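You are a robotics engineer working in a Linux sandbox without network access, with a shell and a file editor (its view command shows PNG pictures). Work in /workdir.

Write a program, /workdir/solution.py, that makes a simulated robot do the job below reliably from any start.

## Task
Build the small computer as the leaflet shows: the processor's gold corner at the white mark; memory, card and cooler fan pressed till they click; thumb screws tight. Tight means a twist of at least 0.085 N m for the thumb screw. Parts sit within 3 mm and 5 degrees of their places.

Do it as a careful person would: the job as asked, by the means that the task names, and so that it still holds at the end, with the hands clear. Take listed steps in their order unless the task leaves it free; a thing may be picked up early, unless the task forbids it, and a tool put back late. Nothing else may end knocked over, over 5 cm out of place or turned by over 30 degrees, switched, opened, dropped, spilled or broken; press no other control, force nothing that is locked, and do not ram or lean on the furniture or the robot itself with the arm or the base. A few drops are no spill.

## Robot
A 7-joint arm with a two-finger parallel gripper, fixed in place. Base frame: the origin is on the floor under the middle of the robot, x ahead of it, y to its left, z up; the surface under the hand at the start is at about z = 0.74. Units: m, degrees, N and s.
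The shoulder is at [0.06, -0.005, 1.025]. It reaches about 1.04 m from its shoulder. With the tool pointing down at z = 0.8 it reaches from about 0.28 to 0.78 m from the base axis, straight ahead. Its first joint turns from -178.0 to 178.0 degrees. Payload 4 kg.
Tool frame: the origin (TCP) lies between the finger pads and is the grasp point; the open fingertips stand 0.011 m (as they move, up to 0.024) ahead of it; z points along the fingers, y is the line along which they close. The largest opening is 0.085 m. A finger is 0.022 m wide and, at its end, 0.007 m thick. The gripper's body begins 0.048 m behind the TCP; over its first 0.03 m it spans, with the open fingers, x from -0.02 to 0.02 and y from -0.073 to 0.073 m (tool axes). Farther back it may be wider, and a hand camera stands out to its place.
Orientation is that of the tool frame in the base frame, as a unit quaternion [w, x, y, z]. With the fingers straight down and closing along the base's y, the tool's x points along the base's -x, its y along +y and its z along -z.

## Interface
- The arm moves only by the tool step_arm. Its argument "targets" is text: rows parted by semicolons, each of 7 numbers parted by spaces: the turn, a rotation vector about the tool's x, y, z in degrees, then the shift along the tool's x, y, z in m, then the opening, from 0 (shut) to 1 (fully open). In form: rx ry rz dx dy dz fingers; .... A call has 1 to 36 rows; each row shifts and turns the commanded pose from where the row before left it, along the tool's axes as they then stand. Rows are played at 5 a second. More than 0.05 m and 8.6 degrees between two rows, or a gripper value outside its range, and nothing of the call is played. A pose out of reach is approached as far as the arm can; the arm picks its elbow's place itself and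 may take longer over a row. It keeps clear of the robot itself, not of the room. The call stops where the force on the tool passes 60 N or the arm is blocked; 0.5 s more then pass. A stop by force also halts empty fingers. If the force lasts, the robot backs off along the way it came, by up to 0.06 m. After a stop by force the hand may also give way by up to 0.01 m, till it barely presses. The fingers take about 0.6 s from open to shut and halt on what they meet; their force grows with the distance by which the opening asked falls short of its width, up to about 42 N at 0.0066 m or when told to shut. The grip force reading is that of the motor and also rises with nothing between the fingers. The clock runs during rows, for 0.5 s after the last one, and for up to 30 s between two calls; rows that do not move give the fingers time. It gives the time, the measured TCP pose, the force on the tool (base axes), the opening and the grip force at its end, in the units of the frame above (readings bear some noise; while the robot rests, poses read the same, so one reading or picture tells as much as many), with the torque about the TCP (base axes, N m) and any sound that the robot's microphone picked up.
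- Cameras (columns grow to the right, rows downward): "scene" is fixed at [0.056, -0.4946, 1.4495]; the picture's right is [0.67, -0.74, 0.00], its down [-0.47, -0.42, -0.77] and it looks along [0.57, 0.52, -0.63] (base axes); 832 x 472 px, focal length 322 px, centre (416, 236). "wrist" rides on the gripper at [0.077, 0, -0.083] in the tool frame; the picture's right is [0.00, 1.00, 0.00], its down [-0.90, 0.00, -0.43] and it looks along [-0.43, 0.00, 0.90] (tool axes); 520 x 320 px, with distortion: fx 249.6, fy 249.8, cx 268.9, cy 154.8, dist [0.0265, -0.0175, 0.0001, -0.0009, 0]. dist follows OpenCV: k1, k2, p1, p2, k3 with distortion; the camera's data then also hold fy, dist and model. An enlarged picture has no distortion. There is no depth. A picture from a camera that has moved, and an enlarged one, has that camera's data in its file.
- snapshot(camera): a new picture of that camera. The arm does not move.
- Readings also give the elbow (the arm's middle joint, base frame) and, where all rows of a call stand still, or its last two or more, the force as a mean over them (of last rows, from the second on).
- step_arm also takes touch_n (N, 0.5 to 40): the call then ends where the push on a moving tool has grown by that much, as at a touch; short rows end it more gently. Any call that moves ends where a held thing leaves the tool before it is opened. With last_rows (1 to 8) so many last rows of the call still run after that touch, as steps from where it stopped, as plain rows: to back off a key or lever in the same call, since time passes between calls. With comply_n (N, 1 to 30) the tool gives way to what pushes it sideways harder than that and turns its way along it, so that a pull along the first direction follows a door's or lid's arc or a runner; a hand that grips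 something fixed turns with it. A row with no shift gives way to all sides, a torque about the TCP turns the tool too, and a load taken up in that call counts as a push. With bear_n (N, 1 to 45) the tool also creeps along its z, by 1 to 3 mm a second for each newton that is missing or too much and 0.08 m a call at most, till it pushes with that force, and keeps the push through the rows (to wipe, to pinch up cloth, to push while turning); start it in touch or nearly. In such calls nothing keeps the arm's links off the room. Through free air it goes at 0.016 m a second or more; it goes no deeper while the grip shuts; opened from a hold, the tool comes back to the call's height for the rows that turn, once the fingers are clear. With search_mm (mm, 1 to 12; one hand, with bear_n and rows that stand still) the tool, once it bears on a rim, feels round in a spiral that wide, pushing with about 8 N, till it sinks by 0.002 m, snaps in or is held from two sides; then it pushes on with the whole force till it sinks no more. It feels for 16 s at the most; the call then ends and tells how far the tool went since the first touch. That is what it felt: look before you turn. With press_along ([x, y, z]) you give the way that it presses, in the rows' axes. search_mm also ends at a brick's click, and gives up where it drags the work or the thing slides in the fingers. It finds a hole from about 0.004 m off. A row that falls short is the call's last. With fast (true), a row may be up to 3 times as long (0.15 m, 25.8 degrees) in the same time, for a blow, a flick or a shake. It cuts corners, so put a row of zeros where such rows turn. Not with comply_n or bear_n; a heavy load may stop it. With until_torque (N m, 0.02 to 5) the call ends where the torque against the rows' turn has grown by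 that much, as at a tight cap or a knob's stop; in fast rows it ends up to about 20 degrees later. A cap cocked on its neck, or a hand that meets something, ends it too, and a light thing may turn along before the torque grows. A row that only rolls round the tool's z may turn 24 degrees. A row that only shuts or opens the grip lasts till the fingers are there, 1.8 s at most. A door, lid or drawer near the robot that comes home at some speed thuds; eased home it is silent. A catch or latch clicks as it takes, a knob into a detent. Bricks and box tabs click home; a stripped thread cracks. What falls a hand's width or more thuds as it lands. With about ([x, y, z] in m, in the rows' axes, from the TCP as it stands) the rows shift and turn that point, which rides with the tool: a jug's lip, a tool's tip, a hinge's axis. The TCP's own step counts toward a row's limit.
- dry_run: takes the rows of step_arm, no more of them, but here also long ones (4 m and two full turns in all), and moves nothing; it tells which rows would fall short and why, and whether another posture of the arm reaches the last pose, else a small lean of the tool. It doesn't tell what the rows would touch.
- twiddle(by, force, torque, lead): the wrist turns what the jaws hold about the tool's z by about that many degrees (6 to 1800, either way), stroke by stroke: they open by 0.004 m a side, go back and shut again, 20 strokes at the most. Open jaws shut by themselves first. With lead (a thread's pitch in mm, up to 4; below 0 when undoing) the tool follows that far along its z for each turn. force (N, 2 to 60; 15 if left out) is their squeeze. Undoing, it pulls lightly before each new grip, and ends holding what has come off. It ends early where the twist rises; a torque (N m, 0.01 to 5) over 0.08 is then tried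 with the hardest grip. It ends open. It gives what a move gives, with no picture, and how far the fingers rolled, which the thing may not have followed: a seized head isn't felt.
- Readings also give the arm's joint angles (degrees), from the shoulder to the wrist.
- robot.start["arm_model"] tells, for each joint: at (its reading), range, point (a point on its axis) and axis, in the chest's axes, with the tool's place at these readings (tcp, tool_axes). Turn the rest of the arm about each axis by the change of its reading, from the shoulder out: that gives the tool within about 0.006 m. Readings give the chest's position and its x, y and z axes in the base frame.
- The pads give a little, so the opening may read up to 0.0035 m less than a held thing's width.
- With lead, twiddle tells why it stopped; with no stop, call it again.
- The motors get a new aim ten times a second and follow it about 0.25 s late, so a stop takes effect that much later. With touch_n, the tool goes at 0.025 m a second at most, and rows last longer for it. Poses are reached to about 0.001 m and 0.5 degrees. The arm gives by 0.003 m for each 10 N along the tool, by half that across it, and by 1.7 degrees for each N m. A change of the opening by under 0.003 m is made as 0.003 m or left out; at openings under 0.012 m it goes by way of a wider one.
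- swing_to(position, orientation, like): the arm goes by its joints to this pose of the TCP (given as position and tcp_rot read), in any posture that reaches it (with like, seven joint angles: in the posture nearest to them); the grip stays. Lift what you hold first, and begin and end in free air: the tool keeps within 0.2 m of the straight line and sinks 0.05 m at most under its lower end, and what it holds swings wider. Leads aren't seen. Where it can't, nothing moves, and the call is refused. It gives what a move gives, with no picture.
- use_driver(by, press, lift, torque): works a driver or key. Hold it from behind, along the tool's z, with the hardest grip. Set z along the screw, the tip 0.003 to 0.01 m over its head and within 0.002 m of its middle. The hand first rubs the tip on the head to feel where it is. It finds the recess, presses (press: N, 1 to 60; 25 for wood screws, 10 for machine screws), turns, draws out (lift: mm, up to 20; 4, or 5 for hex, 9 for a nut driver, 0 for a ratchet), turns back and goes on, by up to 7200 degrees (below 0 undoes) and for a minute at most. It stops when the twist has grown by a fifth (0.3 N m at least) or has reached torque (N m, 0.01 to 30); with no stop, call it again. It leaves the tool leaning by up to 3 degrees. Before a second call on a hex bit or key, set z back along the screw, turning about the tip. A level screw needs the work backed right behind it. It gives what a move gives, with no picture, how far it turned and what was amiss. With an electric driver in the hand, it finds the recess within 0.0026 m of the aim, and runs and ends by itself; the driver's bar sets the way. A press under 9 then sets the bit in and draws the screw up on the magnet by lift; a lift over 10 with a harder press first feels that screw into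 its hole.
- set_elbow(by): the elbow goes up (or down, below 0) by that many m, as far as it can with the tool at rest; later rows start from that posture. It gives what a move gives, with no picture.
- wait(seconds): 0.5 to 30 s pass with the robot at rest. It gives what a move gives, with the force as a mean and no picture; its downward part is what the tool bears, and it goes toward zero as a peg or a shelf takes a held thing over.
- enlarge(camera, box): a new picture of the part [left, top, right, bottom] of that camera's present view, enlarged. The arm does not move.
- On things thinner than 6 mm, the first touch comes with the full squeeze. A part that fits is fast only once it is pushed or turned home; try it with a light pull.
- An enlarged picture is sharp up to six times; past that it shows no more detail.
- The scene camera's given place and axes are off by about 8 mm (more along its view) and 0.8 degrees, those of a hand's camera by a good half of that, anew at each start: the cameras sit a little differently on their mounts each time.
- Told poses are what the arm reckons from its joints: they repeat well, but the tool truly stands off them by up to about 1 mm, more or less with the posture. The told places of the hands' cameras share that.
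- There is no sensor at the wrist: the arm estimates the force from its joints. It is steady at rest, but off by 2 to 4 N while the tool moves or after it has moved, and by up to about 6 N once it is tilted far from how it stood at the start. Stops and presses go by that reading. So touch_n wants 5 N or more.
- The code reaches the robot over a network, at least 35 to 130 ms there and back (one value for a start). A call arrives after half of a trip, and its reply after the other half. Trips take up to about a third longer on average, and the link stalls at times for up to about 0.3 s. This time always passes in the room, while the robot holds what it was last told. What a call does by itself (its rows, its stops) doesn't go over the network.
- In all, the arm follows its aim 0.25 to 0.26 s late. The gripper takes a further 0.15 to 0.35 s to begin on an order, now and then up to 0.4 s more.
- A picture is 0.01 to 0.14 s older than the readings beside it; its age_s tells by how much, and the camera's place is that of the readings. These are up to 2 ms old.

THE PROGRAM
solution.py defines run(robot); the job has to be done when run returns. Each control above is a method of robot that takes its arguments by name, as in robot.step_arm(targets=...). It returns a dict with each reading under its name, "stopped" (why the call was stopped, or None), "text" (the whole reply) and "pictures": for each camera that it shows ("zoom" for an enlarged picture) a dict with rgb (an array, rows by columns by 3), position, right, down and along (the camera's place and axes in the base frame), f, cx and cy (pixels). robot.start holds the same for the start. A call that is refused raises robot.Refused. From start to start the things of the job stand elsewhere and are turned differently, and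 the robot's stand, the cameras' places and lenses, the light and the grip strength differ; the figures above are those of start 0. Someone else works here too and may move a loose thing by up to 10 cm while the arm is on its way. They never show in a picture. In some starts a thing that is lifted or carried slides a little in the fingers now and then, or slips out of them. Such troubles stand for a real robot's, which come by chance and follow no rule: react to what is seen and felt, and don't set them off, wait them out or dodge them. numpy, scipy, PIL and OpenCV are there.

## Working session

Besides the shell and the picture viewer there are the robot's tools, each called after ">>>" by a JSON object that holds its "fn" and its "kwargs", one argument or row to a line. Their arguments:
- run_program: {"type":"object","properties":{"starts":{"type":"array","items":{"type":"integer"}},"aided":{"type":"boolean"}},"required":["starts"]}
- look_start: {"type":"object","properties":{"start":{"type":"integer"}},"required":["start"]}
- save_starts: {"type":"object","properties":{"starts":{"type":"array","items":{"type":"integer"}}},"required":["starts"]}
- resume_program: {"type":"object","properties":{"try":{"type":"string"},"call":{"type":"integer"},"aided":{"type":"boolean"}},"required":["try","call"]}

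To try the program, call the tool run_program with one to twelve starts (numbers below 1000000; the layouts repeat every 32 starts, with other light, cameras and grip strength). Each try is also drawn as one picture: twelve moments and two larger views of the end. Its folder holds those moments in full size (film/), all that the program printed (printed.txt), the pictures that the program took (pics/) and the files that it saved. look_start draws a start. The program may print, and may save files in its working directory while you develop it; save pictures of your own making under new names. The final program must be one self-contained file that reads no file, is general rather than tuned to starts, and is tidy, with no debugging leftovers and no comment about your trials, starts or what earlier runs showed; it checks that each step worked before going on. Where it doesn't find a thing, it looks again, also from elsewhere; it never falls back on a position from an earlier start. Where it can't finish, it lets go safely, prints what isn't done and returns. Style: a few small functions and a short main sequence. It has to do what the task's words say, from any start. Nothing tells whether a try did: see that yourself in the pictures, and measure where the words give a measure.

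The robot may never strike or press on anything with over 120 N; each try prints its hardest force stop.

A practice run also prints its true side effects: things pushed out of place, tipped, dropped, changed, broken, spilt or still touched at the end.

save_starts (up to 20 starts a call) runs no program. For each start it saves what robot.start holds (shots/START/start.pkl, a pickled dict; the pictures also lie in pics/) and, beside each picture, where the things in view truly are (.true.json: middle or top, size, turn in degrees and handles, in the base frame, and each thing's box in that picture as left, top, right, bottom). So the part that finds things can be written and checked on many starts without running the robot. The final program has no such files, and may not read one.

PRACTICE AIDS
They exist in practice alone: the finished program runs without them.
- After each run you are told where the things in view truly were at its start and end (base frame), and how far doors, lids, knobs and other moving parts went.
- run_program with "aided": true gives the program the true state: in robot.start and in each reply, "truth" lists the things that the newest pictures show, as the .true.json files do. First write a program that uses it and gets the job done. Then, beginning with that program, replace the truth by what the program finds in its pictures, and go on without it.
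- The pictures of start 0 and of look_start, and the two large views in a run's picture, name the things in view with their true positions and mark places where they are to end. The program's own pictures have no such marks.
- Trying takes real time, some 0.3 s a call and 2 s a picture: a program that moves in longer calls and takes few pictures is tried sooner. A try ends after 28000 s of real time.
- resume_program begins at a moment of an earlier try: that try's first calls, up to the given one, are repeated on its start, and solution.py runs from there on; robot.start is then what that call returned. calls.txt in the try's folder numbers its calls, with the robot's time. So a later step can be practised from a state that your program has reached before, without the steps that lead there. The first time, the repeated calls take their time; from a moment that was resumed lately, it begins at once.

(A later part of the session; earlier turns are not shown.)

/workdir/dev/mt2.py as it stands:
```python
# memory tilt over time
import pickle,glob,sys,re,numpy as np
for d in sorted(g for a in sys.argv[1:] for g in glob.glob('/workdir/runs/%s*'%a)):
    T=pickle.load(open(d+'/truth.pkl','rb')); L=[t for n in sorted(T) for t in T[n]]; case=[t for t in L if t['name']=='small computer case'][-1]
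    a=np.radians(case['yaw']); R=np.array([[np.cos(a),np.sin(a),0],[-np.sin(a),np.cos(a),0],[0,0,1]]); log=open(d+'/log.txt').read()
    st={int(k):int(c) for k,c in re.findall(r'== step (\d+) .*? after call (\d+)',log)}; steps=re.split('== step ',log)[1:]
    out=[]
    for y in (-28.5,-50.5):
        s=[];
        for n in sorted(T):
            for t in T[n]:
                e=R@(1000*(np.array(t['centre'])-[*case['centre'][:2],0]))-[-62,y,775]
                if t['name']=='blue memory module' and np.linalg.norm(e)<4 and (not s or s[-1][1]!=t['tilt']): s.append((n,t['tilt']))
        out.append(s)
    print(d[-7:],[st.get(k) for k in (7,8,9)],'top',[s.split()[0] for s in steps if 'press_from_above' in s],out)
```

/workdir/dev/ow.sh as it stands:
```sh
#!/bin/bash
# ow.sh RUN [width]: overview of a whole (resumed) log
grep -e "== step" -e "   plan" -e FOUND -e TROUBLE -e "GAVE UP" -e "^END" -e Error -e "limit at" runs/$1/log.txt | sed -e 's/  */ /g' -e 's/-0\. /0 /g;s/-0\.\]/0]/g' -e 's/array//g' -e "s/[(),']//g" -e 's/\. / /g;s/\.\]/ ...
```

>>> {"fn": "run_program", "kwargs": {
  "starts": [24,27,28,56,59,60,88,91,22,30,21,29],
  "aided": true
}}

```text
start 24: the program ran to its end; ended at 1602 s after 575 calls; force stops 0; side effects: none; picture: runs/054_start24/film.png
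truly, at the start (base frame, m): small mainboard middle [0.665, 0.191, 0.768], turned -77.0 degrees; new processor middle [0.469, 0.065, 0.756], turned -62.0 degrees; small heatsink middle [0.485, 0.165, 0.757], turned -81.0 degrees; slim power unit middle [0.5, -0.522, 0.761], turned -56.0 degrees; twin drive cage middle [0.645, -0.369, 0.763], turned -100.0 degrees; small hard drive middle [0.798, -0.454, 0.78], turned -92.0 degrees; small hard drive middle [0.797, -0.488, 0.78], turned -92.0 degrees; white case fan middle [0.405, -0.288, 0.77], turned -74.0 degrees; thumb screw middle [0.404, -0.058, 0.763], turned -93.0 degrees; thumb screw middle [0.402, -0.1, 0.763], turned -93.0 degrees; thumb screw middle [0.4, -0.142, 0.763], turned -93.0 degrees; cooler fan middle [0.415, 0.305, 0.747], turned -81.0 degrees; blue memory module middle [0.472, -0.357, 0.76], turned -82.0 degrees; blue memory module middle [0.504, -0.353, 0.76], turned -82.0 degrees; network card middle [0.425, -0.223, 0.769], turned -88.0 degrees; processor rest middle [0.469, 0.065, 0.747], turned -62.0 degrees
truly, at the end (base frame, m): small mainboard middle [0.628, -0.025, 0.77], turned -90.0 degrees; small heatsink middle [0.646, -0.04, 0.782], turned 90.0 degrees; slim power unit middle [0.64, -0.214, 0.769], turned -90.0 degrees; twin drive cage middle [0.641, -0.146, 0.779], turned -90.0 degrees; small hard drive middle [0.657, -0.134, 0.794], turned -90.0 degrees; small hard drive middle [0.657, -0.158, 0.794], turned -90.0 degrees; white case fan middle [0.539, -0.147, 0.778], turned -90.0 degrees; thumb screw middle [0.551, 0.052, 0.765], turned -126.0 degrees; thumb screw middle [0.672, -0.102, 0.765], turned -101.0 degrees; thumb screw middle [0.578, -0.146, 0.765], turned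 -107.0 degrees; cooler fan middle [0.646, -0.04, 0.801], turned -90.0 degrees; blue memory module middle [0.59, -0.031, 0.775], turned -90.0 degrees; blue memory module middle [0.568, -0.031, 0.775], turned -90.0 degrees; network card middle [0.666, 0.037, 0.784], turned -91.0 degrees; small computer case middle [0.618, -0.094, 0.775], turned -90.0 degrees; card stand middle [0.431, -0.216, 0.746], turned 2.0 degrees

start 27: the program ran to its end; ended at 1534 s after 540 calls; force stops 0; side effects: none; picture: runs/054_start27/film.png
truly, at the start (base frame, m): small mainboard middle [0.564, 0.136, 0.768], turned -98.0 degrees; new processor middle [0.312, -0.045, 0.756], turned -81.0 degrees; small heatsink middle [0.366, 0.136, 0.757], turned -88.0 degrees; slim power unit middle [0.559, -0.368, 0.761], turned -81.0 degrees; twin drive cage middle [0.496, -0.489, 0.763], turned -91.0 degrees; small hard drive middle [0.656, -0.525, 0.78], turned -52.0 degrees; small hard drive middle [0.677, -0.552, 0.78], turned -52.0 degrees; white case fan middle [0.479, -0.603, 0.77], turned 72.0 degrees; thumb screw middle [0.318, -0.126, 0.763], turned -56.0 degrees; thumb screw middle [0.341, -0.161, 0.763], turned -56.0 degrees; thumb screw middle [0.365, -0.196, 0.763], turned -56.0 degrees; cooler fan middle [0.423, 0.331, 0.747], turned 134.0 degrees; blue memory module middle [0.319, -0.408, 0.76], turned -90.0 degrees; blue memory module middle [0.351, -0.408, 0.76], turned -90.0 degrees; network card middle [0.318, -0.277, 0.769], turned -92.0 degrees; processor rest middle [0.312, -0.045, 0.747], turned -81.0 degrees
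truly, at the end (base frame, m): small mainboard middle [0.529, -0.074, 0.77], turned -90.0 degrees; small heatsink middle [0.547, -0.088, 0.782], turned 90.0 degrees; slim power unit middle [0.542, -0.264, 0.769], turned -90.0 degrees; twin drive cage middle [0.541, -0.195, 0.779], turned -90.0 degrees; small hard drive middle [0.558, -0.183, 0.794], turned -90.0 degrees; small hard drive middle [0.557, -0.207, 0.794], turned -90.0 degrees; white case fan middle [0.44, -0.196, 0.778], turned -90.0 degrees; thumb screw middle [0.452, 0.002, 0.765], turned -49.0 degrees; thumb screw middle [0.479, -0.196, 0.765], turned -77.0 degrees; cooler fan middle [0.547, -0.088, 0.801], turned 90.0 degrees; blue memory module middle [0.49, -0.08, 0.775], turned -90.0 degrees; blue memory module middle [0.469, -0.08, 0.775], turned -90.0 degrees; network card middle [0.567, -0.013, 0.784], turned -90.0 degrees; drive stand middle [0.667, -0.539, 0.751], turned 38.0 degrees; memory stand middle [0.335, -0.408, 0.746], turned -90.0 degrees; leaflet middle [0.833, -0.226, 0.873], turned -104.0 degrees

start 28: the program ran to its end; ended at 1435 s after 515 calls; force stops 0; side effects: none; picture: runs/054_start28/film.png
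truly, at the start (base frame, m): small mainboard middle [0.575, 0.474, 0.768], turned -87.0 degrees; new processor middle [0.43, 0.412, 0.756], turned -90.0 degrees; small heatsink middle [0.414, 0.497, 0.757], turned -98.0 degrees; slim power unit middle [0.644, -0.055, 0.761], turned 50.0 degrees; twin drive cage middle [0.511, -0.276, 0.763], turned -103.0 degrees; small hard drive middle [0.67, -0.193, 0.78], turned -94.0 degrees; small hard drive middle [0.668, -0.226, 0.78], turned -94.0 degrees; white case fan middle [0.433, -0.159, 0.77], turned 143.0 degrees; cooler fan middle [0.602, 0.666, 0.747], turned 116.0 degrees; blue memory module middle [0.456, -0.048, 0.76], turned -95.0 degrees; blue memory module middle [0.488, -0.051, 0.76], turned -95.0 degrees; network card middle [0.369, 0.055, 0.769], turned -96.0 degrees; memory stand middle [0.472, -0.049, 0.746], turned -95.0 degrees; drive stand middle [0.669, -0.21, 0.751], turned -4.0 degrees; card stand middle [0.376, 0.061, 0.746], turned -6.0 degrees
truly, at the end (base frame, m): small mainboard middle [0.579, 0.276, 0.77], turned -90.0 degrees; small heatsink middle [0.596, 0.262, 0.782], turned -90.0 degrees; slim power unit middle [0.591, 0.087, 0.769], turned -90.0 degrees; twin drive cage middle [0.591, 0.155, 0.779], turned -90.0 degrees; small hard drive middle [0.608, 0.167, 0.794], turned -90.0 degrees; small hard drive middle [0.608, 0.143, 0.794], turned -90.0 degrees; white case fan middle [0.489, 0.155, 0.778], turned -90.0 degrees; thumb screw middle [0.529, 0.154, 0.765], turned -141.0 degrees; thumb screw middle [0.622, 0.198, 0.765], turned -137.0 degrees; thumb screw middle [0.501, 0.352, 0.765], turned -141.0 degrees; cooler fan middle [0.596, 0.262, 0.801], turned 89.0 degrees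; blue memory module middle [0.54, 0.27, 0.775], turned -90.0 degrees; blue memory module middle [0.519, 0.27, 0.775], turned -90.0 degrees; network card middle [0.617, 0.337, 0.784], turned -90.0 degrees; small computer case middle [0.569, 0.207, 0.775], turned -90.0 degrees; leaflet middle [0.832, 0.251, 0.873], turned -86.0 degrees

start 56: the program ran to its end; ended at 1422 s after 503 calls; force stops 0; side effects: none; picture: runs/054_start56/film.png
truly, at the start (base frame, m): small mainboard middle [0.665, 0.191, 0.768], turned -77.0 degrees; new processor middle [0.469, 0.065, 0.756], turned -62.0 degrees; small heatsink middle [0.485, 0.165, 0.757], turned -81.0 degrees; slim power unit middle [0.5, -0.522, 0.761], turned -56.0 degrees; twin drive cage middle [0.645, -0.369, 0.763], turned -100.0 degrees; small hard drive middle [0.798, -0.454, 0.78], turned -92.0 degrees; small hard drive middle [0.797, -0.488, 0.78], turned -92.0 degrees; white case fan middle [0.405, -0.288, 0.77], turned -74.0 degrees; thumb screw middle [0.404, -0.058, 0.763], turned -93.0 degrees; thumb screw middle [0.402, -0.1, 0.763], turned -93.0 degrees; thumb screw middle [0.4, -0.142, 0.763], turned -93.0 degrees; cooler fan middle [0.415, 0.305, 0.747], turned -81.0 degrees; blue memory module middle [0.472, -0.357, 0.76], turned -82.0 degrees; blue memory module middle [0.504, -0.353, 0.76], turned -82.0 degrees; network card middle [0.425, -0.223, 0.769], turned -88.0 degrees; processor rest middle [0.469, 0.065, 0.747], turned -62.0 degrees
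truly, at the end (base frame, m): small mainboard middle [0.629, -0.024, 0.77], turned -90.0 degrees; small heatsink middle [0.647, -0.038, 0.782], turned 90.0 degrees; slim power unit middle [0.642, -0.213, 0.769], turned -90.0 degrees; twin drive cage middle [0.641, -0.145, 0.779], turned -90.0 degrees; small hard drive middle [0.657, -0.133, 0.794], turned -90.0 degrees; small hard drive middle [0.658, -0.157, 0.794], turned -90.0 degrees; white case fan middle [0.539, -0.145, 0.778], turned -90.0 degrees; thumb screw middle [0.673, -0.101, 0.765], turned -107.0 degrees; thumb screw middle [0.579, -0.145, 0.765], turned -102.0 degrees; cooler fan middle [0.647, -0.038, 0.801], turned -90.0 degrees; blue memory module middle [0.591, -0.03, 0.775], turned -90.0 degrees; blue memory module middle [0.569, -0.03, 0.775], turned -90.0 degrees; network card middle [0.667, 0.038, 0.784], turned -90.0 degrees; small computer case middle [0.619, -0.093, 0.775], turned -90.0 degrees; card stand middle [0.431, -0.215, 0.746], turned 2.0 degrees; screw stand middle [0.402, -0.1, 0.748], turned -92.0 degrees

start 59: the program ran to its end; ended at 1538 s after 538 calls; force stops 0; side effects: none; picture: runs/054_start59/film.png
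truly, at the start (base frame, m): small mainboard middle [0.564, 0.136, 0.768], turned -98.0 degrees; new processor middle [0.312, -0.045, 0.756], turned -81.0 degrees; small heatsink middle [0.366, 0.136, 0.757], turned -88.0 degrees; slim power unit middle [0.559, -0.368, 0.761], turned -81.0 degrees; twin drive cage middle [0.496, -0.489, 0.763], turned -91.0 degrees; small hard drive middle [0.656, -0.525, 0.78], turned -52.0 degrees; small hard drive middle [0.677, -0.552, 0.78], turned -52.0 degrees; white case fan middle [0.479, -0.603, 0.77], turned 72.0 degrees; thumb screw middle [0.318, -0.126, 0.763], turned -56.0 degrees; thumb screw middle [0.341, -0.161, 0.763], turned -56.0 degrees; thumb screw middle [0.365, -0.196, 0.763], turned -56.0 degrees; cooler fan middle [0.423, 0.331, 0.747], turned 134.0 degrees; blue memory module middle [0.319, -0.408, 0.76], turned -90.0 degrees; blue memory module middle [0.351, -0.408, 0.76], turned -90.0 degrees; network card middle [0.318, -0.277, 0.769], turned -92.0 degrees; processor rest middle [0.312, -0.045, 0.747], turned -81.0 degrees
truly, at the end (base frame, m): small mainboard middle [0.529, -0.075, 0.77], turned -90.0 degrees; small heatsink middle [0.548, -0.088, 0.782], turned 90.0 degrees; slim power unit middle [0.542, -0.263, 0.769], turned -90.0 degrees; twin drive cage middle [0.541, -0.195, 0.779], turned -90.0 degrees; small hard drive middle [0.557, -0.183, 0.794], turned -90.0 degrees; small hard drive middle [0.557, -0.207, 0.794], turned -90.0 degrees; white case fan middle [0.439, -0.195, 0.778], turned -90.0 degrees; thumb screw middle [0.452, 0.003, 0.765], turned -55.0 degrees; thumb screw middle [0.479, -0.195, 0.765], turned -83.0 degrees; cooler fan middle [0.548, -0.088, 0.801],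 turned 90.0 degrees; blue memory module middle [0.491, -0.081, 0.775], turned -90.0 degrees; blue memory module middle [0.469, -0.081, 0.775], turned -90.0 degrees; network card middle [0.567, -0.013, 0.784], turned -90.0 degrees; drive stand middle [0.666, -0.54, 0.751], turned 38.0 degrees; memory stand middle [0.335, -0.408, 0.746], turned -90.0 degrees; leaflet middle [0.833, -0.226, 0.873], turned -104.0 degrees

start 60: the program ran to its end; ended at 1589 s after 570 calls; force stops 0; side effects: none; picture: runs/054_start60/film.png
truly, at the start (base frame, m): small mainboard middle [0.575, 0.474, 0.768], turned -87.0 degrees; new processor middle [0.43, 0.412, 0.756], turned -90.0 degrees; small heatsink middle [0.414, 0.497, 0.757], turned -98.0 degrees; slim power unit middle [0.644, -0.055, 0.761], turned 50.0 degrees; twin drive cage middle [0.511, -0.276, 0.763], turned -103.0 degrees; small hard drive middle [0.67, -0.193, 0.78], turned -94.0 degrees; small hard drive middle [0.668, -0.226, 0.78], turned -94.0 degrees; white case fan middle [0.433, -0.159, 0.77], turned 143.0 degrees; thumb screw middle [0.415, 0.268, 0.763], turned -118.0 degrees; thumb screw middle [0.395, 0.231, 0.763], turned -118.0 degrees; thumb screw middle [0.376, 0.194, 0.763], turned -118.0 degrees; cooler fan middle [0.602, 0.666, 0.747], turned 116.0 degrees; blue memory module middle [0.456, -0.048, 0.76], turned -95.0 degrees; blue memory module middle [0.488, -0.051, 0.76], turned -95.0 degrees; network card middle [0.369, 0.055, 0.769], turned -96.0 degrees; processor rest middle [0.43, 0.412, 0.747], turned -90.0 degrees
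truly, at the end (base frame, m): small mainboard middle [0.579, 0.275, 0.77], turned -90.0 degrees; small heatsink middle [0.597, 0.261, 0.782], turned -90.0 degrees; slim power unit middle [0.592, 0.087, 0.769], turned -90.0 degrees; twin drive cage middle [0.591, 0.155, 0.779], turned -90.0 degrees; small hard drive middle [0.608, 0.168, 0.794], turned -90.0 degrees; small hard drive middle [0.607, 0.142, 0.794], turned -90.0 degrees; white case fan middle [0.49, 0.154, 0.778], turned -90.0 degrees; thumb screw middle [0.529, 0.154, 0.765], turned -134.0 degrees; thumb screw middle [0.623, 0.198, 0.765], turned -128.0 degrees; thumb screw middle [0.502, 0.352, 0.765], turned -149.0 degrees; cooler fan middle [0.597, 0.261, 0.801], turned 90.0 degrees; blue memory module middle [0.541, 0.269, 0.775], turned -90.0 degrees; blue memory module middle [0.519, 0.269, 0.776], turned -90.0 degrees; network card middle [0.617, 0.337, 0.784], turned -89.0 degrees; small computer case middle [0.569, 0.207, 0.775], turned -90.0 degrees; leaflet middle [0.832, 0.251, 0.873], turned -86.0 degrees

start 88: the program ran to its end; ended at 1415 s after 499 calls; force stops 0; side effects: none; picture: runs/054_start88/film.png
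truly, at the start (base frame, m): small mainboard middle [0.665, 0.19, 0.768], turned -77.0 degrees; new processor middle [0.469, 0.064, 0.756], turned -62.0 degrees; small heatsink middle [0.485, 0.165, 0.757], turned -81.0 degrees; slim power unit middle [0.499, -0.522, 0.761], turned -56.0 degrees; twin drive cage middle [0.644, -0.369, 0.763], turned -100.0 degrees; small hard drive middle [0.798, -0.455, 0.78], turned -92.0 degrees; small hard drive middle [0.797, -0.488, 0.78], turned -92.0 degrees; white case fan middle [0.405, -0.289, 0.77], turned -74.0 degrees; thumb screw middle [0.404, -0.058, 0.763], turned -93.0 degrees; thumb screw middle [0.402, -0.1, 0.763], turned -93.0 degrees; thumb screw middle [0.4, -0.142, 0.763], turned -93.0 degrees; cooler fan middle [0.415, 0.305, 0.747], turned -81.0 degrees; blue memory module middle [0.472, -0.357, 0.76], turned -82.0 degrees; blue memory module middle [0.504, -0.353, 0.76], turned -82.0 degrees; network card middle [0.425, -0.223, 0.769], turned -88.0 degrees; processor rest middle [0.469, 0.064, 0.747], turned -62.0 degrees
truly, at the end (base frame, m): small mainboard middle [0.629, -0.025, 0.77], turned -90.0 degrees; small heatsink middle [0.647, -0.038, 0.782], turned 90.0 degrees; slim power unit middle [0.642, -0.214, 0.769], turned -90.0 degrees; twin drive cage middle [0.641, -0.145, 0.779], turned -90.0 degrees; small hard drive middle [0.657, -0.133, 0.794], turned -90.0 degrees; small hard drive middle [0.658, -0.158, 0.794], turned -90.0 degrees; white case fan middle [0.54, -0.146, 0.778], turned -90.0 degrees; thumb screw middle [0.552, 0.052, 0.765], turned -115.0 degrees; thumb screw middle [0.673, -0.102, 0.765], turned -101.0 degrees; thumb screw middle [0.579, -0.146, 0.765], turned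 -103.0 degrees; cooler fan middle [0.647, -0.038, 0.801], turned -90.0 degrees; blue memory module middle [0.59, -0.031, 0.775], turned -90.0 degrees; blue memory module middle [0.568, -0.031, 0.775], turned -90.0 degrees; network card middle [0.667, 0.037, 0.784], turned -90.0 degrees; small computer case middle [0.619, -0.093, 0.775], turned -90.0 degrees; card stand middle [0.431, -0.216, 0.746], turned 2.0 degrees

start 91: the program ran to its end; ended at 1432 s after 497 calls; force stops 0; side effects: none; picture: runs/054_start91/film.png
truly, at the start (base frame, m): small mainboard middle [0.564, 0.136, 0.768], turned -98.0 degrees; new processor middle [0.312, -0.045, 0.756], turned -81.0 degrees; small heatsink middle [0.366, 0.136, 0.757], turned -88.0 degrees; slim power unit middle [0.559, -0.368, 0.761], turned -81.0 degrees; twin drive cage middle [0.496, -0.489, 0.763], turned -91.0 degrees; small hard drive middle [0.656, -0.525, 0.78], turned -52.0 degrees; small hard drive middle [0.677, -0.552, 0.78], turned -52.0 degrees; white case fan middle [0.479, -0.603, 0.77], turned 72.0 degrees; thumb screw middle [0.318, -0.126, 0.763], turned -56.0 degrees; thumb screw middle [0.341, -0.161, 0.763], turned -56.0 degrees; thumb screw middle [0.365, -0.196, 0.763], turned -56.0 degrees; cooler fan middle [0.423, 0.331, 0.747], turned 134.0 degrees; blue memory module middle [0.319, -0.408, 0.76], turned -90.0 degrees; blue memory module middle [0.351, -0.408, 0.76], turned -90.0 degrees; network card middle [0.318, -0.277, 0.769], turned -92.0 degrees; small computer case middle [0.519, -0.143, 0.775], turned -90.0 degrees
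truly, at the end (base frame, m): small mainboard middle [0.529, -0.075, 0.77], turned -90.0 degrees; small heatsink middle [0.547, -0.089, 0.782], turned 90.0 degrees; slim power unit middle [0.541, -0.264, 0.769], turned -90.0 degrees; twin drive cage middle [0.541, -0.195, 0.779], turned -90.0 degrees; small hard drive middle [0.558, -0.183, 0.794], turned -90.0 degrees; small hard drive middle [0.557, -0.207, 0.794], turned -90.0 degrees; white case fan middle [0.44, -0.197, 0.778], turned -90.0 degrees; thumb screw middle [0.451, 0.002, 0.765], turned -53.0 degrees; thumb screw middle [0.479, -0.196, 0.765], turned -75.0 degrees; cooler fan middle [0.547, -0.089, 0.801], turned 90.0 degrees; blue memory module middle [0.491, -0.081, 0.775], turned -90.0 degrees; blue memory module middle [0.468, -0.081, 0.775], turned -90.0 degrees; network card middle [0.567, -0.013, 0.784], turned -90.0 degrees; drive stand middle [0.668, -0.536, 0.751], turned 38.0 degrees; memory stand middle [0.335, -0.408, 0.746], turned -90.0 degrees; leaflet middle [0.833, -0.226, 0.873], turned -104.0 degrees

start 22: the program ran to its end; ended at 1479 s after 530 calls; force stops 0; side effects: none; picture: runs/054_start22/film.png
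truly, at the start (base frame, m): small mainboard middle [0.237, 0.643, 0.768], turned -17.0 degrees; new processor middle [0.201, 0.338, 0.756], turned -64.0 degrees; small heatsink middle [0.147, 0.463, 0.757], turned 71.0 degrees; slim power unit middle [0.615, 0.251, 0.761], turned -46.0 degrees; twin drive cage middle [0.697, 0.207, 0.763], turned -31.0 degrees; small hard drive middle [0.68, 0.07, 0.78], turned -60.0 degrees; small hard drive middle [0.697, 0.041, 0.78], turned -60.0 degrees; white case fan middle [0.868, 0.099, 0.77], turned 174.0 degrees; cooler fan middle [0.05, 0.577, 0.747], turned -89.0 degrees; blue memory module middle [0.513, 0.062, 0.76], turned -57.0 degrees; blue memory module middle [0.54, 0.08, 0.76], turned -57.0 degrees; network card middle [0.407, 0.12, 0.769], turned -37.0 degrees; memory stand middle [0.527, 0.071, 0.746], turned -57.0 degrees; card stand middle [0.405, 0.129, 0.746], turned 53.0 degrees; drive stand middle [0.688, 0.055, 0.751], turned 30.0 degrees
truly, at the end (base frame, m): small mainboard middle [0.391, 0.427, 0.77], turned -45.0 degrees; small heatsink middle [0.414, 0.43, 0.782], turned 135.0 degrees; slim power unit middle [0.534, 0.303, 0.769], turned -45.0 degrees; twin drive cage middle [0.485, 0.351, 0.779], turned -45.0 degrees; small hard drive middle [0.488, 0.372, 0.794], turned -45.0 degrees; small hard drive middle [0.506, 0.354, 0.794], turned -45.0 degrees; white case fan middle [0.413, 0.279, 0.778], turned -45.0 degrees; thumb screw middle [0.442, 0.307, 0.765], turned -89.0 degrees; thumb screw middle [0.477, 0.404, 0.765], turned -100.0 degrees; thumb screw middle [0.282, 0.427, 0.765], turned -99.0 degrees; cooler fan middle [0.414, 0.43, 0.801], turned -135.0 degrees; blue memory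 module middle [0.369, 0.397, 0.775], turned -45.0 degrees; blue memory module middle [0.353, 0.38, 0.775], turned -45.0 degrees; network card middle [0.374, 0.498, 0.784], turned -45.0 degrees; small computer case middle [0.433, 0.372, 0.775], turned -45.0 degrees; screw stand middle [0.304, 0.245, 0.748], turned -67.0 degrees

start 30: the program ran to its end; ended at 1423 s after 504 calls; force stops 0; side effects: none; picture: runs/054_start30/film.png
truly, at the start (base frame, m): small mainboard middle [0.29, 0.554, 0.768], turned -34.0 degrees; new processor middle [0.298, 0.28, 0.756], turned -15.0 degrees; small heatsink middle [0.125, 0.445, 0.757], turned 65.0 degrees; slim power unit middle [0.645, 0.14, 0.761], turned -55.0 degrees; twin drive cage middle [0.71, 0.051, 0.763], turned -61.0 degrees; small hard drive middle [0.86, 0.127, 0.78], turned -60.0 degrees; small hard drive middle [0.877, 0.098, 0.78], turned -60.0 degrees; white case fan middle [0.679, 0.298, 0.77], turned -43.0 degrees; thumb screw middle [0.377, 0.22, 0.763], turned -60.0 degrees; thumb screw middle [0.397, 0.183, 0.763], turned -60.0 degrees; thumb screw middle [0.418, 0.147, 0.763], turned -60.0 degrees; cooler fan middle [0.204, 0.397, 0.747], turned -43.0 degrees; blue memory module middle [0.581, -0.04, 0.76], turned -25.0 degrees; blue memory module middle [0.595, -0.011, 0.76], turned -25.0 degrees; network card middle [0.53, 0.056, 0.769], turned -51.0 degrees; processor rest middle [0.298, 0.28, 0.747], turned -15.0 degrees
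truly, at the end (base frame, m): small mainboard middle [0.462, 0.356, 0.77], turned -45.0 degrees; small heatsink middle [0.484, 0.359, 0.782], turned -45.0 degrees; slim power unit middle [0.605, 0.232, 0.769], turned -45.0 degrees; twin drive cage middle [0.556, 0.28, 0.779], turned -45.0 degrees; small hard drive middle [0.559, 0.299, 0.794], turned -45.0 degrees; small hard drive middle [0.576, 0.282, 0.794], turned -45.0 degrees; white case fan middle [0.485, 0.208, 0.778], turned -45.0 degrees; thumb screw middle [0.548, 0.333, 0.765], turned -53.0 degrees; thumb screw middle [0.353, 0.356, 0.765], turned -74.0 degrees; thumb screw middle [0.513, 0.235, 0.765], turned -95.0 degrees; cooler fan middle [0.484, 0.359, 0.801], turned -45.0 degrees; blue memory module middle [0.44, 0.325, 0.775], turned -45.0 degrees; blue memory module middle [0.424, 0.31, 0.775], turned -45.0 degrees; network card middle [0.445, 0.427, 0.784], turned -45.0 degrees; small computer case middle [0.504, 0.301, 0.775], turned -45.0 degrees; screw stand middle [0.397, 0.183, 0.748], turned -60.0 degrees

start 21: the program ran to its end; ended at 1487 s after 532 calls; force stops 0; side effects: none; picture: runs/054_start21/film.png
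truly, at the start (base frame, m): small mainboard middle [0.191, 0.656, 0.768], turned -59.0 degrees; new processor middle [0.146, 0.45, 0.756], turned -45.0 degrees; small heatsink middle [0.036, 0.493, 0.757], turned -56.0 degrees; slim power unit middle [0.577, 0.257, 0.761], turned -45.0 degrees; twin drive cage middle [0.625, 0.21, 0.763], turned -43.0 degrees; small hard drive middle [0.757, 0.225, 0.78], turned -31.0 degrees; small hard drive middle [0.786, 0.208, 0.78], turned -31.0 degrees; white case fan middle [0.766, 0.05, 0.77], turned 89.0 degrees; thumb screw middle [0.322, 0.289, 0.763], turned -38.0 degrees; cooler fan middle [-0.004, 0.694, 0.747], turned 96.0 degrees; blue memory module middle [0.49, 0.133, 0.76], turned -67.0 degrees; blue memory module middle [0.52, 0.146, 0.76], turned -67.0 degrees; network card middle [0.334, 0.179, 0.769], turned -63.0 degrees; memory stand middle [0.505, 0.14, 0.746], turned -67.0 degrees; card stand middle [0.337, 0.188, 0.746], turned 27.0 degrees; screw stand middle [0.289, 0.315, 0.748], turned -38.0 degrees
truly, at the end (base frame, m): small mainboard middle [0.357, 0.462, 0.77], turned -45.0 degrees; small heatsink middle [0.38, 0.465, 0.782], turned -45.0 degrees; slim power unit middle [0.499, 0.338, 0.769], turned -45.0 degrees; twin drive cage middle [0.45, 0.386, 0.779], turned -45.0 degrees; small hard drive middle [0.453, 0.406, 0.794], turned -45.0 degrees; small hard drive middle [0.471, 0.389, 0.794], turned -45.0 degrees; white case fan middle [0.379, 0.313, 0.778], turned -45.0 degrees; thumb screw middle [0.407, 0.342, 0.765], turned -55.0 degrees; thumb screw middle [0.247, 0.462, 0.765], turned -42.0 degrees; thumb screw middle [0.442, 0.439, 0.765], turned -61.0 degrees; cooler fan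 middle [0.38, 0.465, 0.801], turned 45.0 degrees; blue memory module middle [0.334, 0.431, 0.775], turned -45.0 degrees; blue memory module middle [0.319, 0.415, 0.775], turned -45.0 degrees; network card middle [0.34, 0.533, 0.784], turned -45.0 degrees; small computer case middle [0.398, 0.407, 0.775], turned -45.0 degrees; screw stand middle [0.289, 0.315, 0.748], turned -38.0 degrees

start 29: the program ran to its end; ended at 2384 s after 878 calls; force stops 0; side effects: none; picture: runs/054_start29/film.png
truly, at the start (base frame, m): small mainboard middle [0.262, 0.738, 0.768], turned -55.0 degrees; new processor middle [0.213, 0.41, 0.756], turned -35.0 degrees; small heatsink middle [0.109, 0.522, 0.757], turned 162.0 degrees; slim power unit middle [0.747, 0.027, 0.761], turned 86.0 degrees; twin drive cage middle [0.638, 0.435, 0.763], turned 44.0 degrees; small hard drive middle [0.636, 0.235, 0.78], turned -52.0 degrees; small hard drive middle [0.657, 0.208, 0.78], turned -52.0 degrees; white case fan middle [0.508, 0.091, 0.77], turned -79.0 degrees; thumb screw middle [0.29, 0.31, 0.763], turned -21.0 degrees; thumb screw middle [0.33, 0.295, 0.763], turned -21.0 degrees; thumb screw middle [0.369, 0.28, 0.763], turned -21.0 degrees; cooler fan middle [0.022, 0.608, 0.747], turned 174.0 degrees; blue memory module middle [0.517, 0.163, 0.76], turned -42.0 degrees; blue memory module middle [0.539, 0.187, 0.76], turned -42.0 degrees; network card middle [0.387, 0.2, 0.769], turned -39.0 degrees; card stand middle [0.385, 0.209, 0.746], turned 51.0 degrees
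truly, at the end (base frame, m): small mainboard middle [0.392, 0.498, 0.77], turned -45.0 degrees; small heatsink middle [0.415, 0.5, 0.782], turned 135.0 degrees; slim power unit middle [0.534, 0.373, 0.769], turned -45.0 degrees; twin drive cage middle [0.485, 0.422, 0.779], turned -45.0 degrees; small hard drive middle [0.489, 0.442, 0.794], turned -45.0 degrees; small hard drive middle [0.506, 0.423, 0.794], turned -45.0 degrees; white case fan middle [0.414, 0.35, 0.778], turned -45.0 degrees; thumb screw middle [0.283, 0.498, 0.765], turned -9.0 degrees; thumb screw middle [0.477, 0.474, 0.765], turned -27.0 degrees; thumb screw middle [0.442, 0.377, 0.765], turned -28.0 degrees; cooler fan middle [0.415, 0.5, 0.801], turned 135.0 degrees; blue memory module middle [0.369, 0.467, 0.775], turned -45.0 degrees; blue memory module middle [0.354, 0.451, 0.775], turned -45.0 degrees; network card middle [0.375, 0.568, 0.784], turned -45.0 degrees; small computer case middle [0.433, 0.443, 0.775], turned -45.0 degrees; leaflet middle [0.703, 0.617, 0.873], turned -43.0 degrees
```

```bash
cd /workdir; ls runs 2>/dev/null | tail -15; ls
```

```text
051_start24
052_start24
053_start24
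054_start21
054_start22
054_start24
054_start27
054_start28
054_start29
054_start30
054_start56
054_start59
054_start60
054_start88
054_start91
build.sh
dev
pics
runs
shots
solution.py
src
start0
tmp
```

```bash
cd /workdir; cat dev/oc.sh; cat dev/ov.sh; head -30 dev/ck.py | cut -c1-200; wc -l src/*
```

```text
#!/bin/bash
# oc.sh RUNPREFIX: compact chains of practice drops
for d in runs/$1*; do echo "${d##*start}: $(dev/ow.sh $(basename $d) 200 | awk '/== step/{if($3!=s){printf "\n  <%s %s>",$3,$4; s=$3}; next} /TROUBLE practice/{printf " |"; next} /TROUBLE/{t=$0; sub(/TROUBLE (Trouble|Slipped|Refusal)/,"",t); sub(/it slipped out of the fingers/,"SLIP",t); sub(/ call /," c",t); printf " [%s]", t; next} /limit at/{printf " !FORCE %s!",$1; next} /GAVE UP/{printf " GAVEUP"; next} /FOUND/{match($0,/tilt [0-9]+ [0-9]+/); split(substr($0,RSTART+5,RLENGTH-5),a," "); d=a[1]-a[2]; printf " f%s:%s%s", $2, a[2], (d>4||d<-4)?"(true " a[1] ")":""; next} / plan/{printf " %s", ($2=="TABLE")?"T":($2=="STAND")?"S":($2=="NONE")?"DRAG":"G"}')"; done
#!/bin/bash
# ov.sh RUN [from] [to]: overview of plans, finds and troubles
sed -n "/== step ${2:-0} /,\$p" runs/$1/log.txt | sed "/== step ${3:-99} /q" | grep -e "== step" -e "   plan" -e FOUND -e TROUBLE -e "GAVE UP" -e likely -e "^END" -e Error | sed -e 's/  */ /g' -e 's/-0\. /0 /g;s/-0\.\]/0]/g' -e 's/array//g' -e "s/[(),']//g" -e 's/\[ /[/g' -e 's/\. / /g;s/\.\]/]/g' | cut -c1-${4:-150}
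# ck.py RUNPREFIX...: end state of aided runs against the leaflet
import pickle,glob,sys,re,numpy as np
W={'small mainboard':([(-68,9.5,770)],360),'new processor':([(-54,27.5,763)],360),'small heatsink':([(-54,27.5,782)],180),'cooler fan':([(-54,27.5,801)],90),'network card':([(-129.5,47.5,784)],360),
'blue memory module':([(-62,-28.5,775),(-62,-50.5,775)],360),'slim power unit':([(121,22,769)],360),'twin drive cage':([(53,22,779)],360),'white case fan':([(53,-80,778)],360),'small hard drive':([(40
'thumb screw':([(-145,-67.5,765),(9,53.5,765),(53,-40,765)],1)}
for d in sorted(g for a in sys.argv[1:] for g in glob.glob('/workdir/runs/%s*'%a)):
    T=pickle.load(open(d+'/truth.pkl','rb')); L=[t for n in sorted(T) for t in T[n]]; case=[t for t in L if t['name']=='small computer case'][-1]
    a=np.radians(case['yaw']); R=np.array([[np.cos(a),np.sin(a),0],[-np.sin(a),np.cos(a),0],[0,0,1]]); bad=[]; worst=0
    for name,(spots,sym) in W.items():
        for s in spots:
            c=[(R@(1000*(np.array(t['centre'])-[*case['centre'][:2],0]))-s,t) for t in L if t['name']==name]; c=[x for x in c if np.linalg.norm(x[0])<11]
            if not c: bad.append(name+' MISSING'); continue
            e,t=c[-1]; y=(t['yaw']-case['yaw']+sym/2)%sym-sym/2; worst=max(worst,np.linalg.norm(e))
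            if np.linalg.norm(e)>2.5 or abs(y)>3 or t['tilt']>2: bad.append('%s %s yaw %d tilt %d'%(name,e.round(1),y,t['tilt']))
    log=open(d+'/log.txt').read(); steps=re.split('== step ',log)[1:]
    print(d.split('/')[-1],'OK' if not bad else bad,'worst %.1f'%worst,'snaps',[s.split()[0] for s in steps if re.search('heard[^|]*(snap|click)',s)],'tight',[s.split()[0] for s in steps if 'torque as
   122 src/a_base.py
   194 src/b_models.py
   209 src/c_vision.py
    95 src/d_detect.py
   199 src/e_motion.py
   205 src/f_bench.py
   297 src/g_lost.py
   265 src/h_plan.py
   447 src/i_steps.py
  2033 total
```

```bash
cd /workdir; export OMP_NUM_THREADS=1; python3 dev/ck.py 054 | cut -c1-260 | head -14; python3 dev/mt2.py 054 | cut -c1-160 | head -14; dev/oc.sh 054 | grep -v '> G$' | cut -c1-500 | head -50
```

```text
054_start21 OK worst 1.5 snaps ['5', '6', '7', '8'] tight ['1', '2', '11'] sounds set() slips 0
054_start22 ['blue memory module [-0.9  0.9  0. ] yaw 0 tilt 4'] worst 1.8 snaps ['5', '6', '7', '8'] tight ['1', '2', '11'] sounds set() slips 0
054_start24 OK worst 1.8 snaps ['5', '6', '7', '8'] tight ['1', '2', '11'] sounds {'thud '} slips 1
054_start27 OK worst 1.5 snaps ['5', '6', '7', '8'] tight ['1', '2', '11'] sounds set() slips 0
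054_start28 OK worst 1.8 snaps ['5', '6', '7', '8'] tight ['1', '2', '11'] sounds set() slips 0
054_start29 OK worst 1.4 snaps ['5', '6', '7', '8'] tight ['1', '2', '11'] sounds set() slips 5
054_start30 OK worst 1.4 snaps ['5', '6', '7', '8'] tight ['1', '2', '11'] sounds set() slips 0
054_start56 OK worst 1.8 snaps ['5', '6', '7', '8'] tight ['1', '2', '11'] sounds set() slips 0
054_start59 OK worst 1.8 snaps ['5', '6', '7', '8'] tight ['1', '2', '11'] sounds set() slips 0
054_start60 OK worst 1.8 snaps ['5', '6', '7', '8'] tight ['1', '2', '11'] sounds {'thud '} slips 1
054_start88 OK worst 1.1 snaps ['5', '6', '7', '8'] tight ['1', '2', '11'] sounds set() slips 0
054_start91 OK worst 1.5 snaps ['5', '6', '7', '8'] tight ['1', '2', '11'] sounds set() slips 0
start21 [269, 302, 334] top [] [[(294, 1), (295, 0)], [(326, 1), (327, 0)]]
start22 [258, 292, 351] top [] [[(284, 1), (314, 4)], [(343, 1), (344, 0)]]
start24 [274, 312, 342] top [] [[(304, 2), (305, 0)], [(334, 1), (336, 0)]]
start27 [273, 308, 337] top [] [[(300, 1), (301, 0)], [(329, 0)]]
start28 [272, 305, 339] top [] [[(297, 1), (298, 0)], [(331, 0)]]
start29 [307, 341, 376] top [] [[(333, 1), (335, 0)], [(368, 0)]]
start30 [265, 296, 328] top [] [[(288, 1), (289, 0)], [(320, 0)]]
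start56 [262, 296, 330] top [] [[(288, 1), (289, 0)], [(322, 1), (323, 0)]]
start59 [280, 311, 345] top [] [[(303, 0)], [(337, 1), (338, 0)]]
start60 [318, 351, 389] top [] [[(343, 1), (344, 0)], [(381, 1), (382, 0)]]
start88 [261, 296, 330] top [] [[(288, 1), (289, 0)], [(322, 0)]]
start91 [255, 285, 315] top [] [[(277, 1), (278, 0)], [(307, 1), (308, 0)]]
21:  G
  <12 case> T f1:0 G
22:  G
24:  G
  <14 drive> G [SLIP c498] f1:90 T f2:90 G
27:  G
  <13 drive> DRAG G
28:  G
29:  G
  <4 heatsink> G [SLIP c187] f1:0 G
  <9 power> T f2:0 G
  <10 cage> DRAG f3:1 G [SLIP c464] f4:0 G
  <14 drive> G [SLIP c607] f5:1 G [SLIP c638] f6:0 G [SLIP c671] f7:115 T f8:90 G [it does not go into its place c828] f9:2 G
30:  G
56:  G
59:  G
  <13 drive> DRAG G
60:  G
  <3 processor> G [SLIP c155] f1:2 G [the fingers did not close on it c185] f2:0 G
88:  G
91:  G
  <13 drive> DRAG G
```

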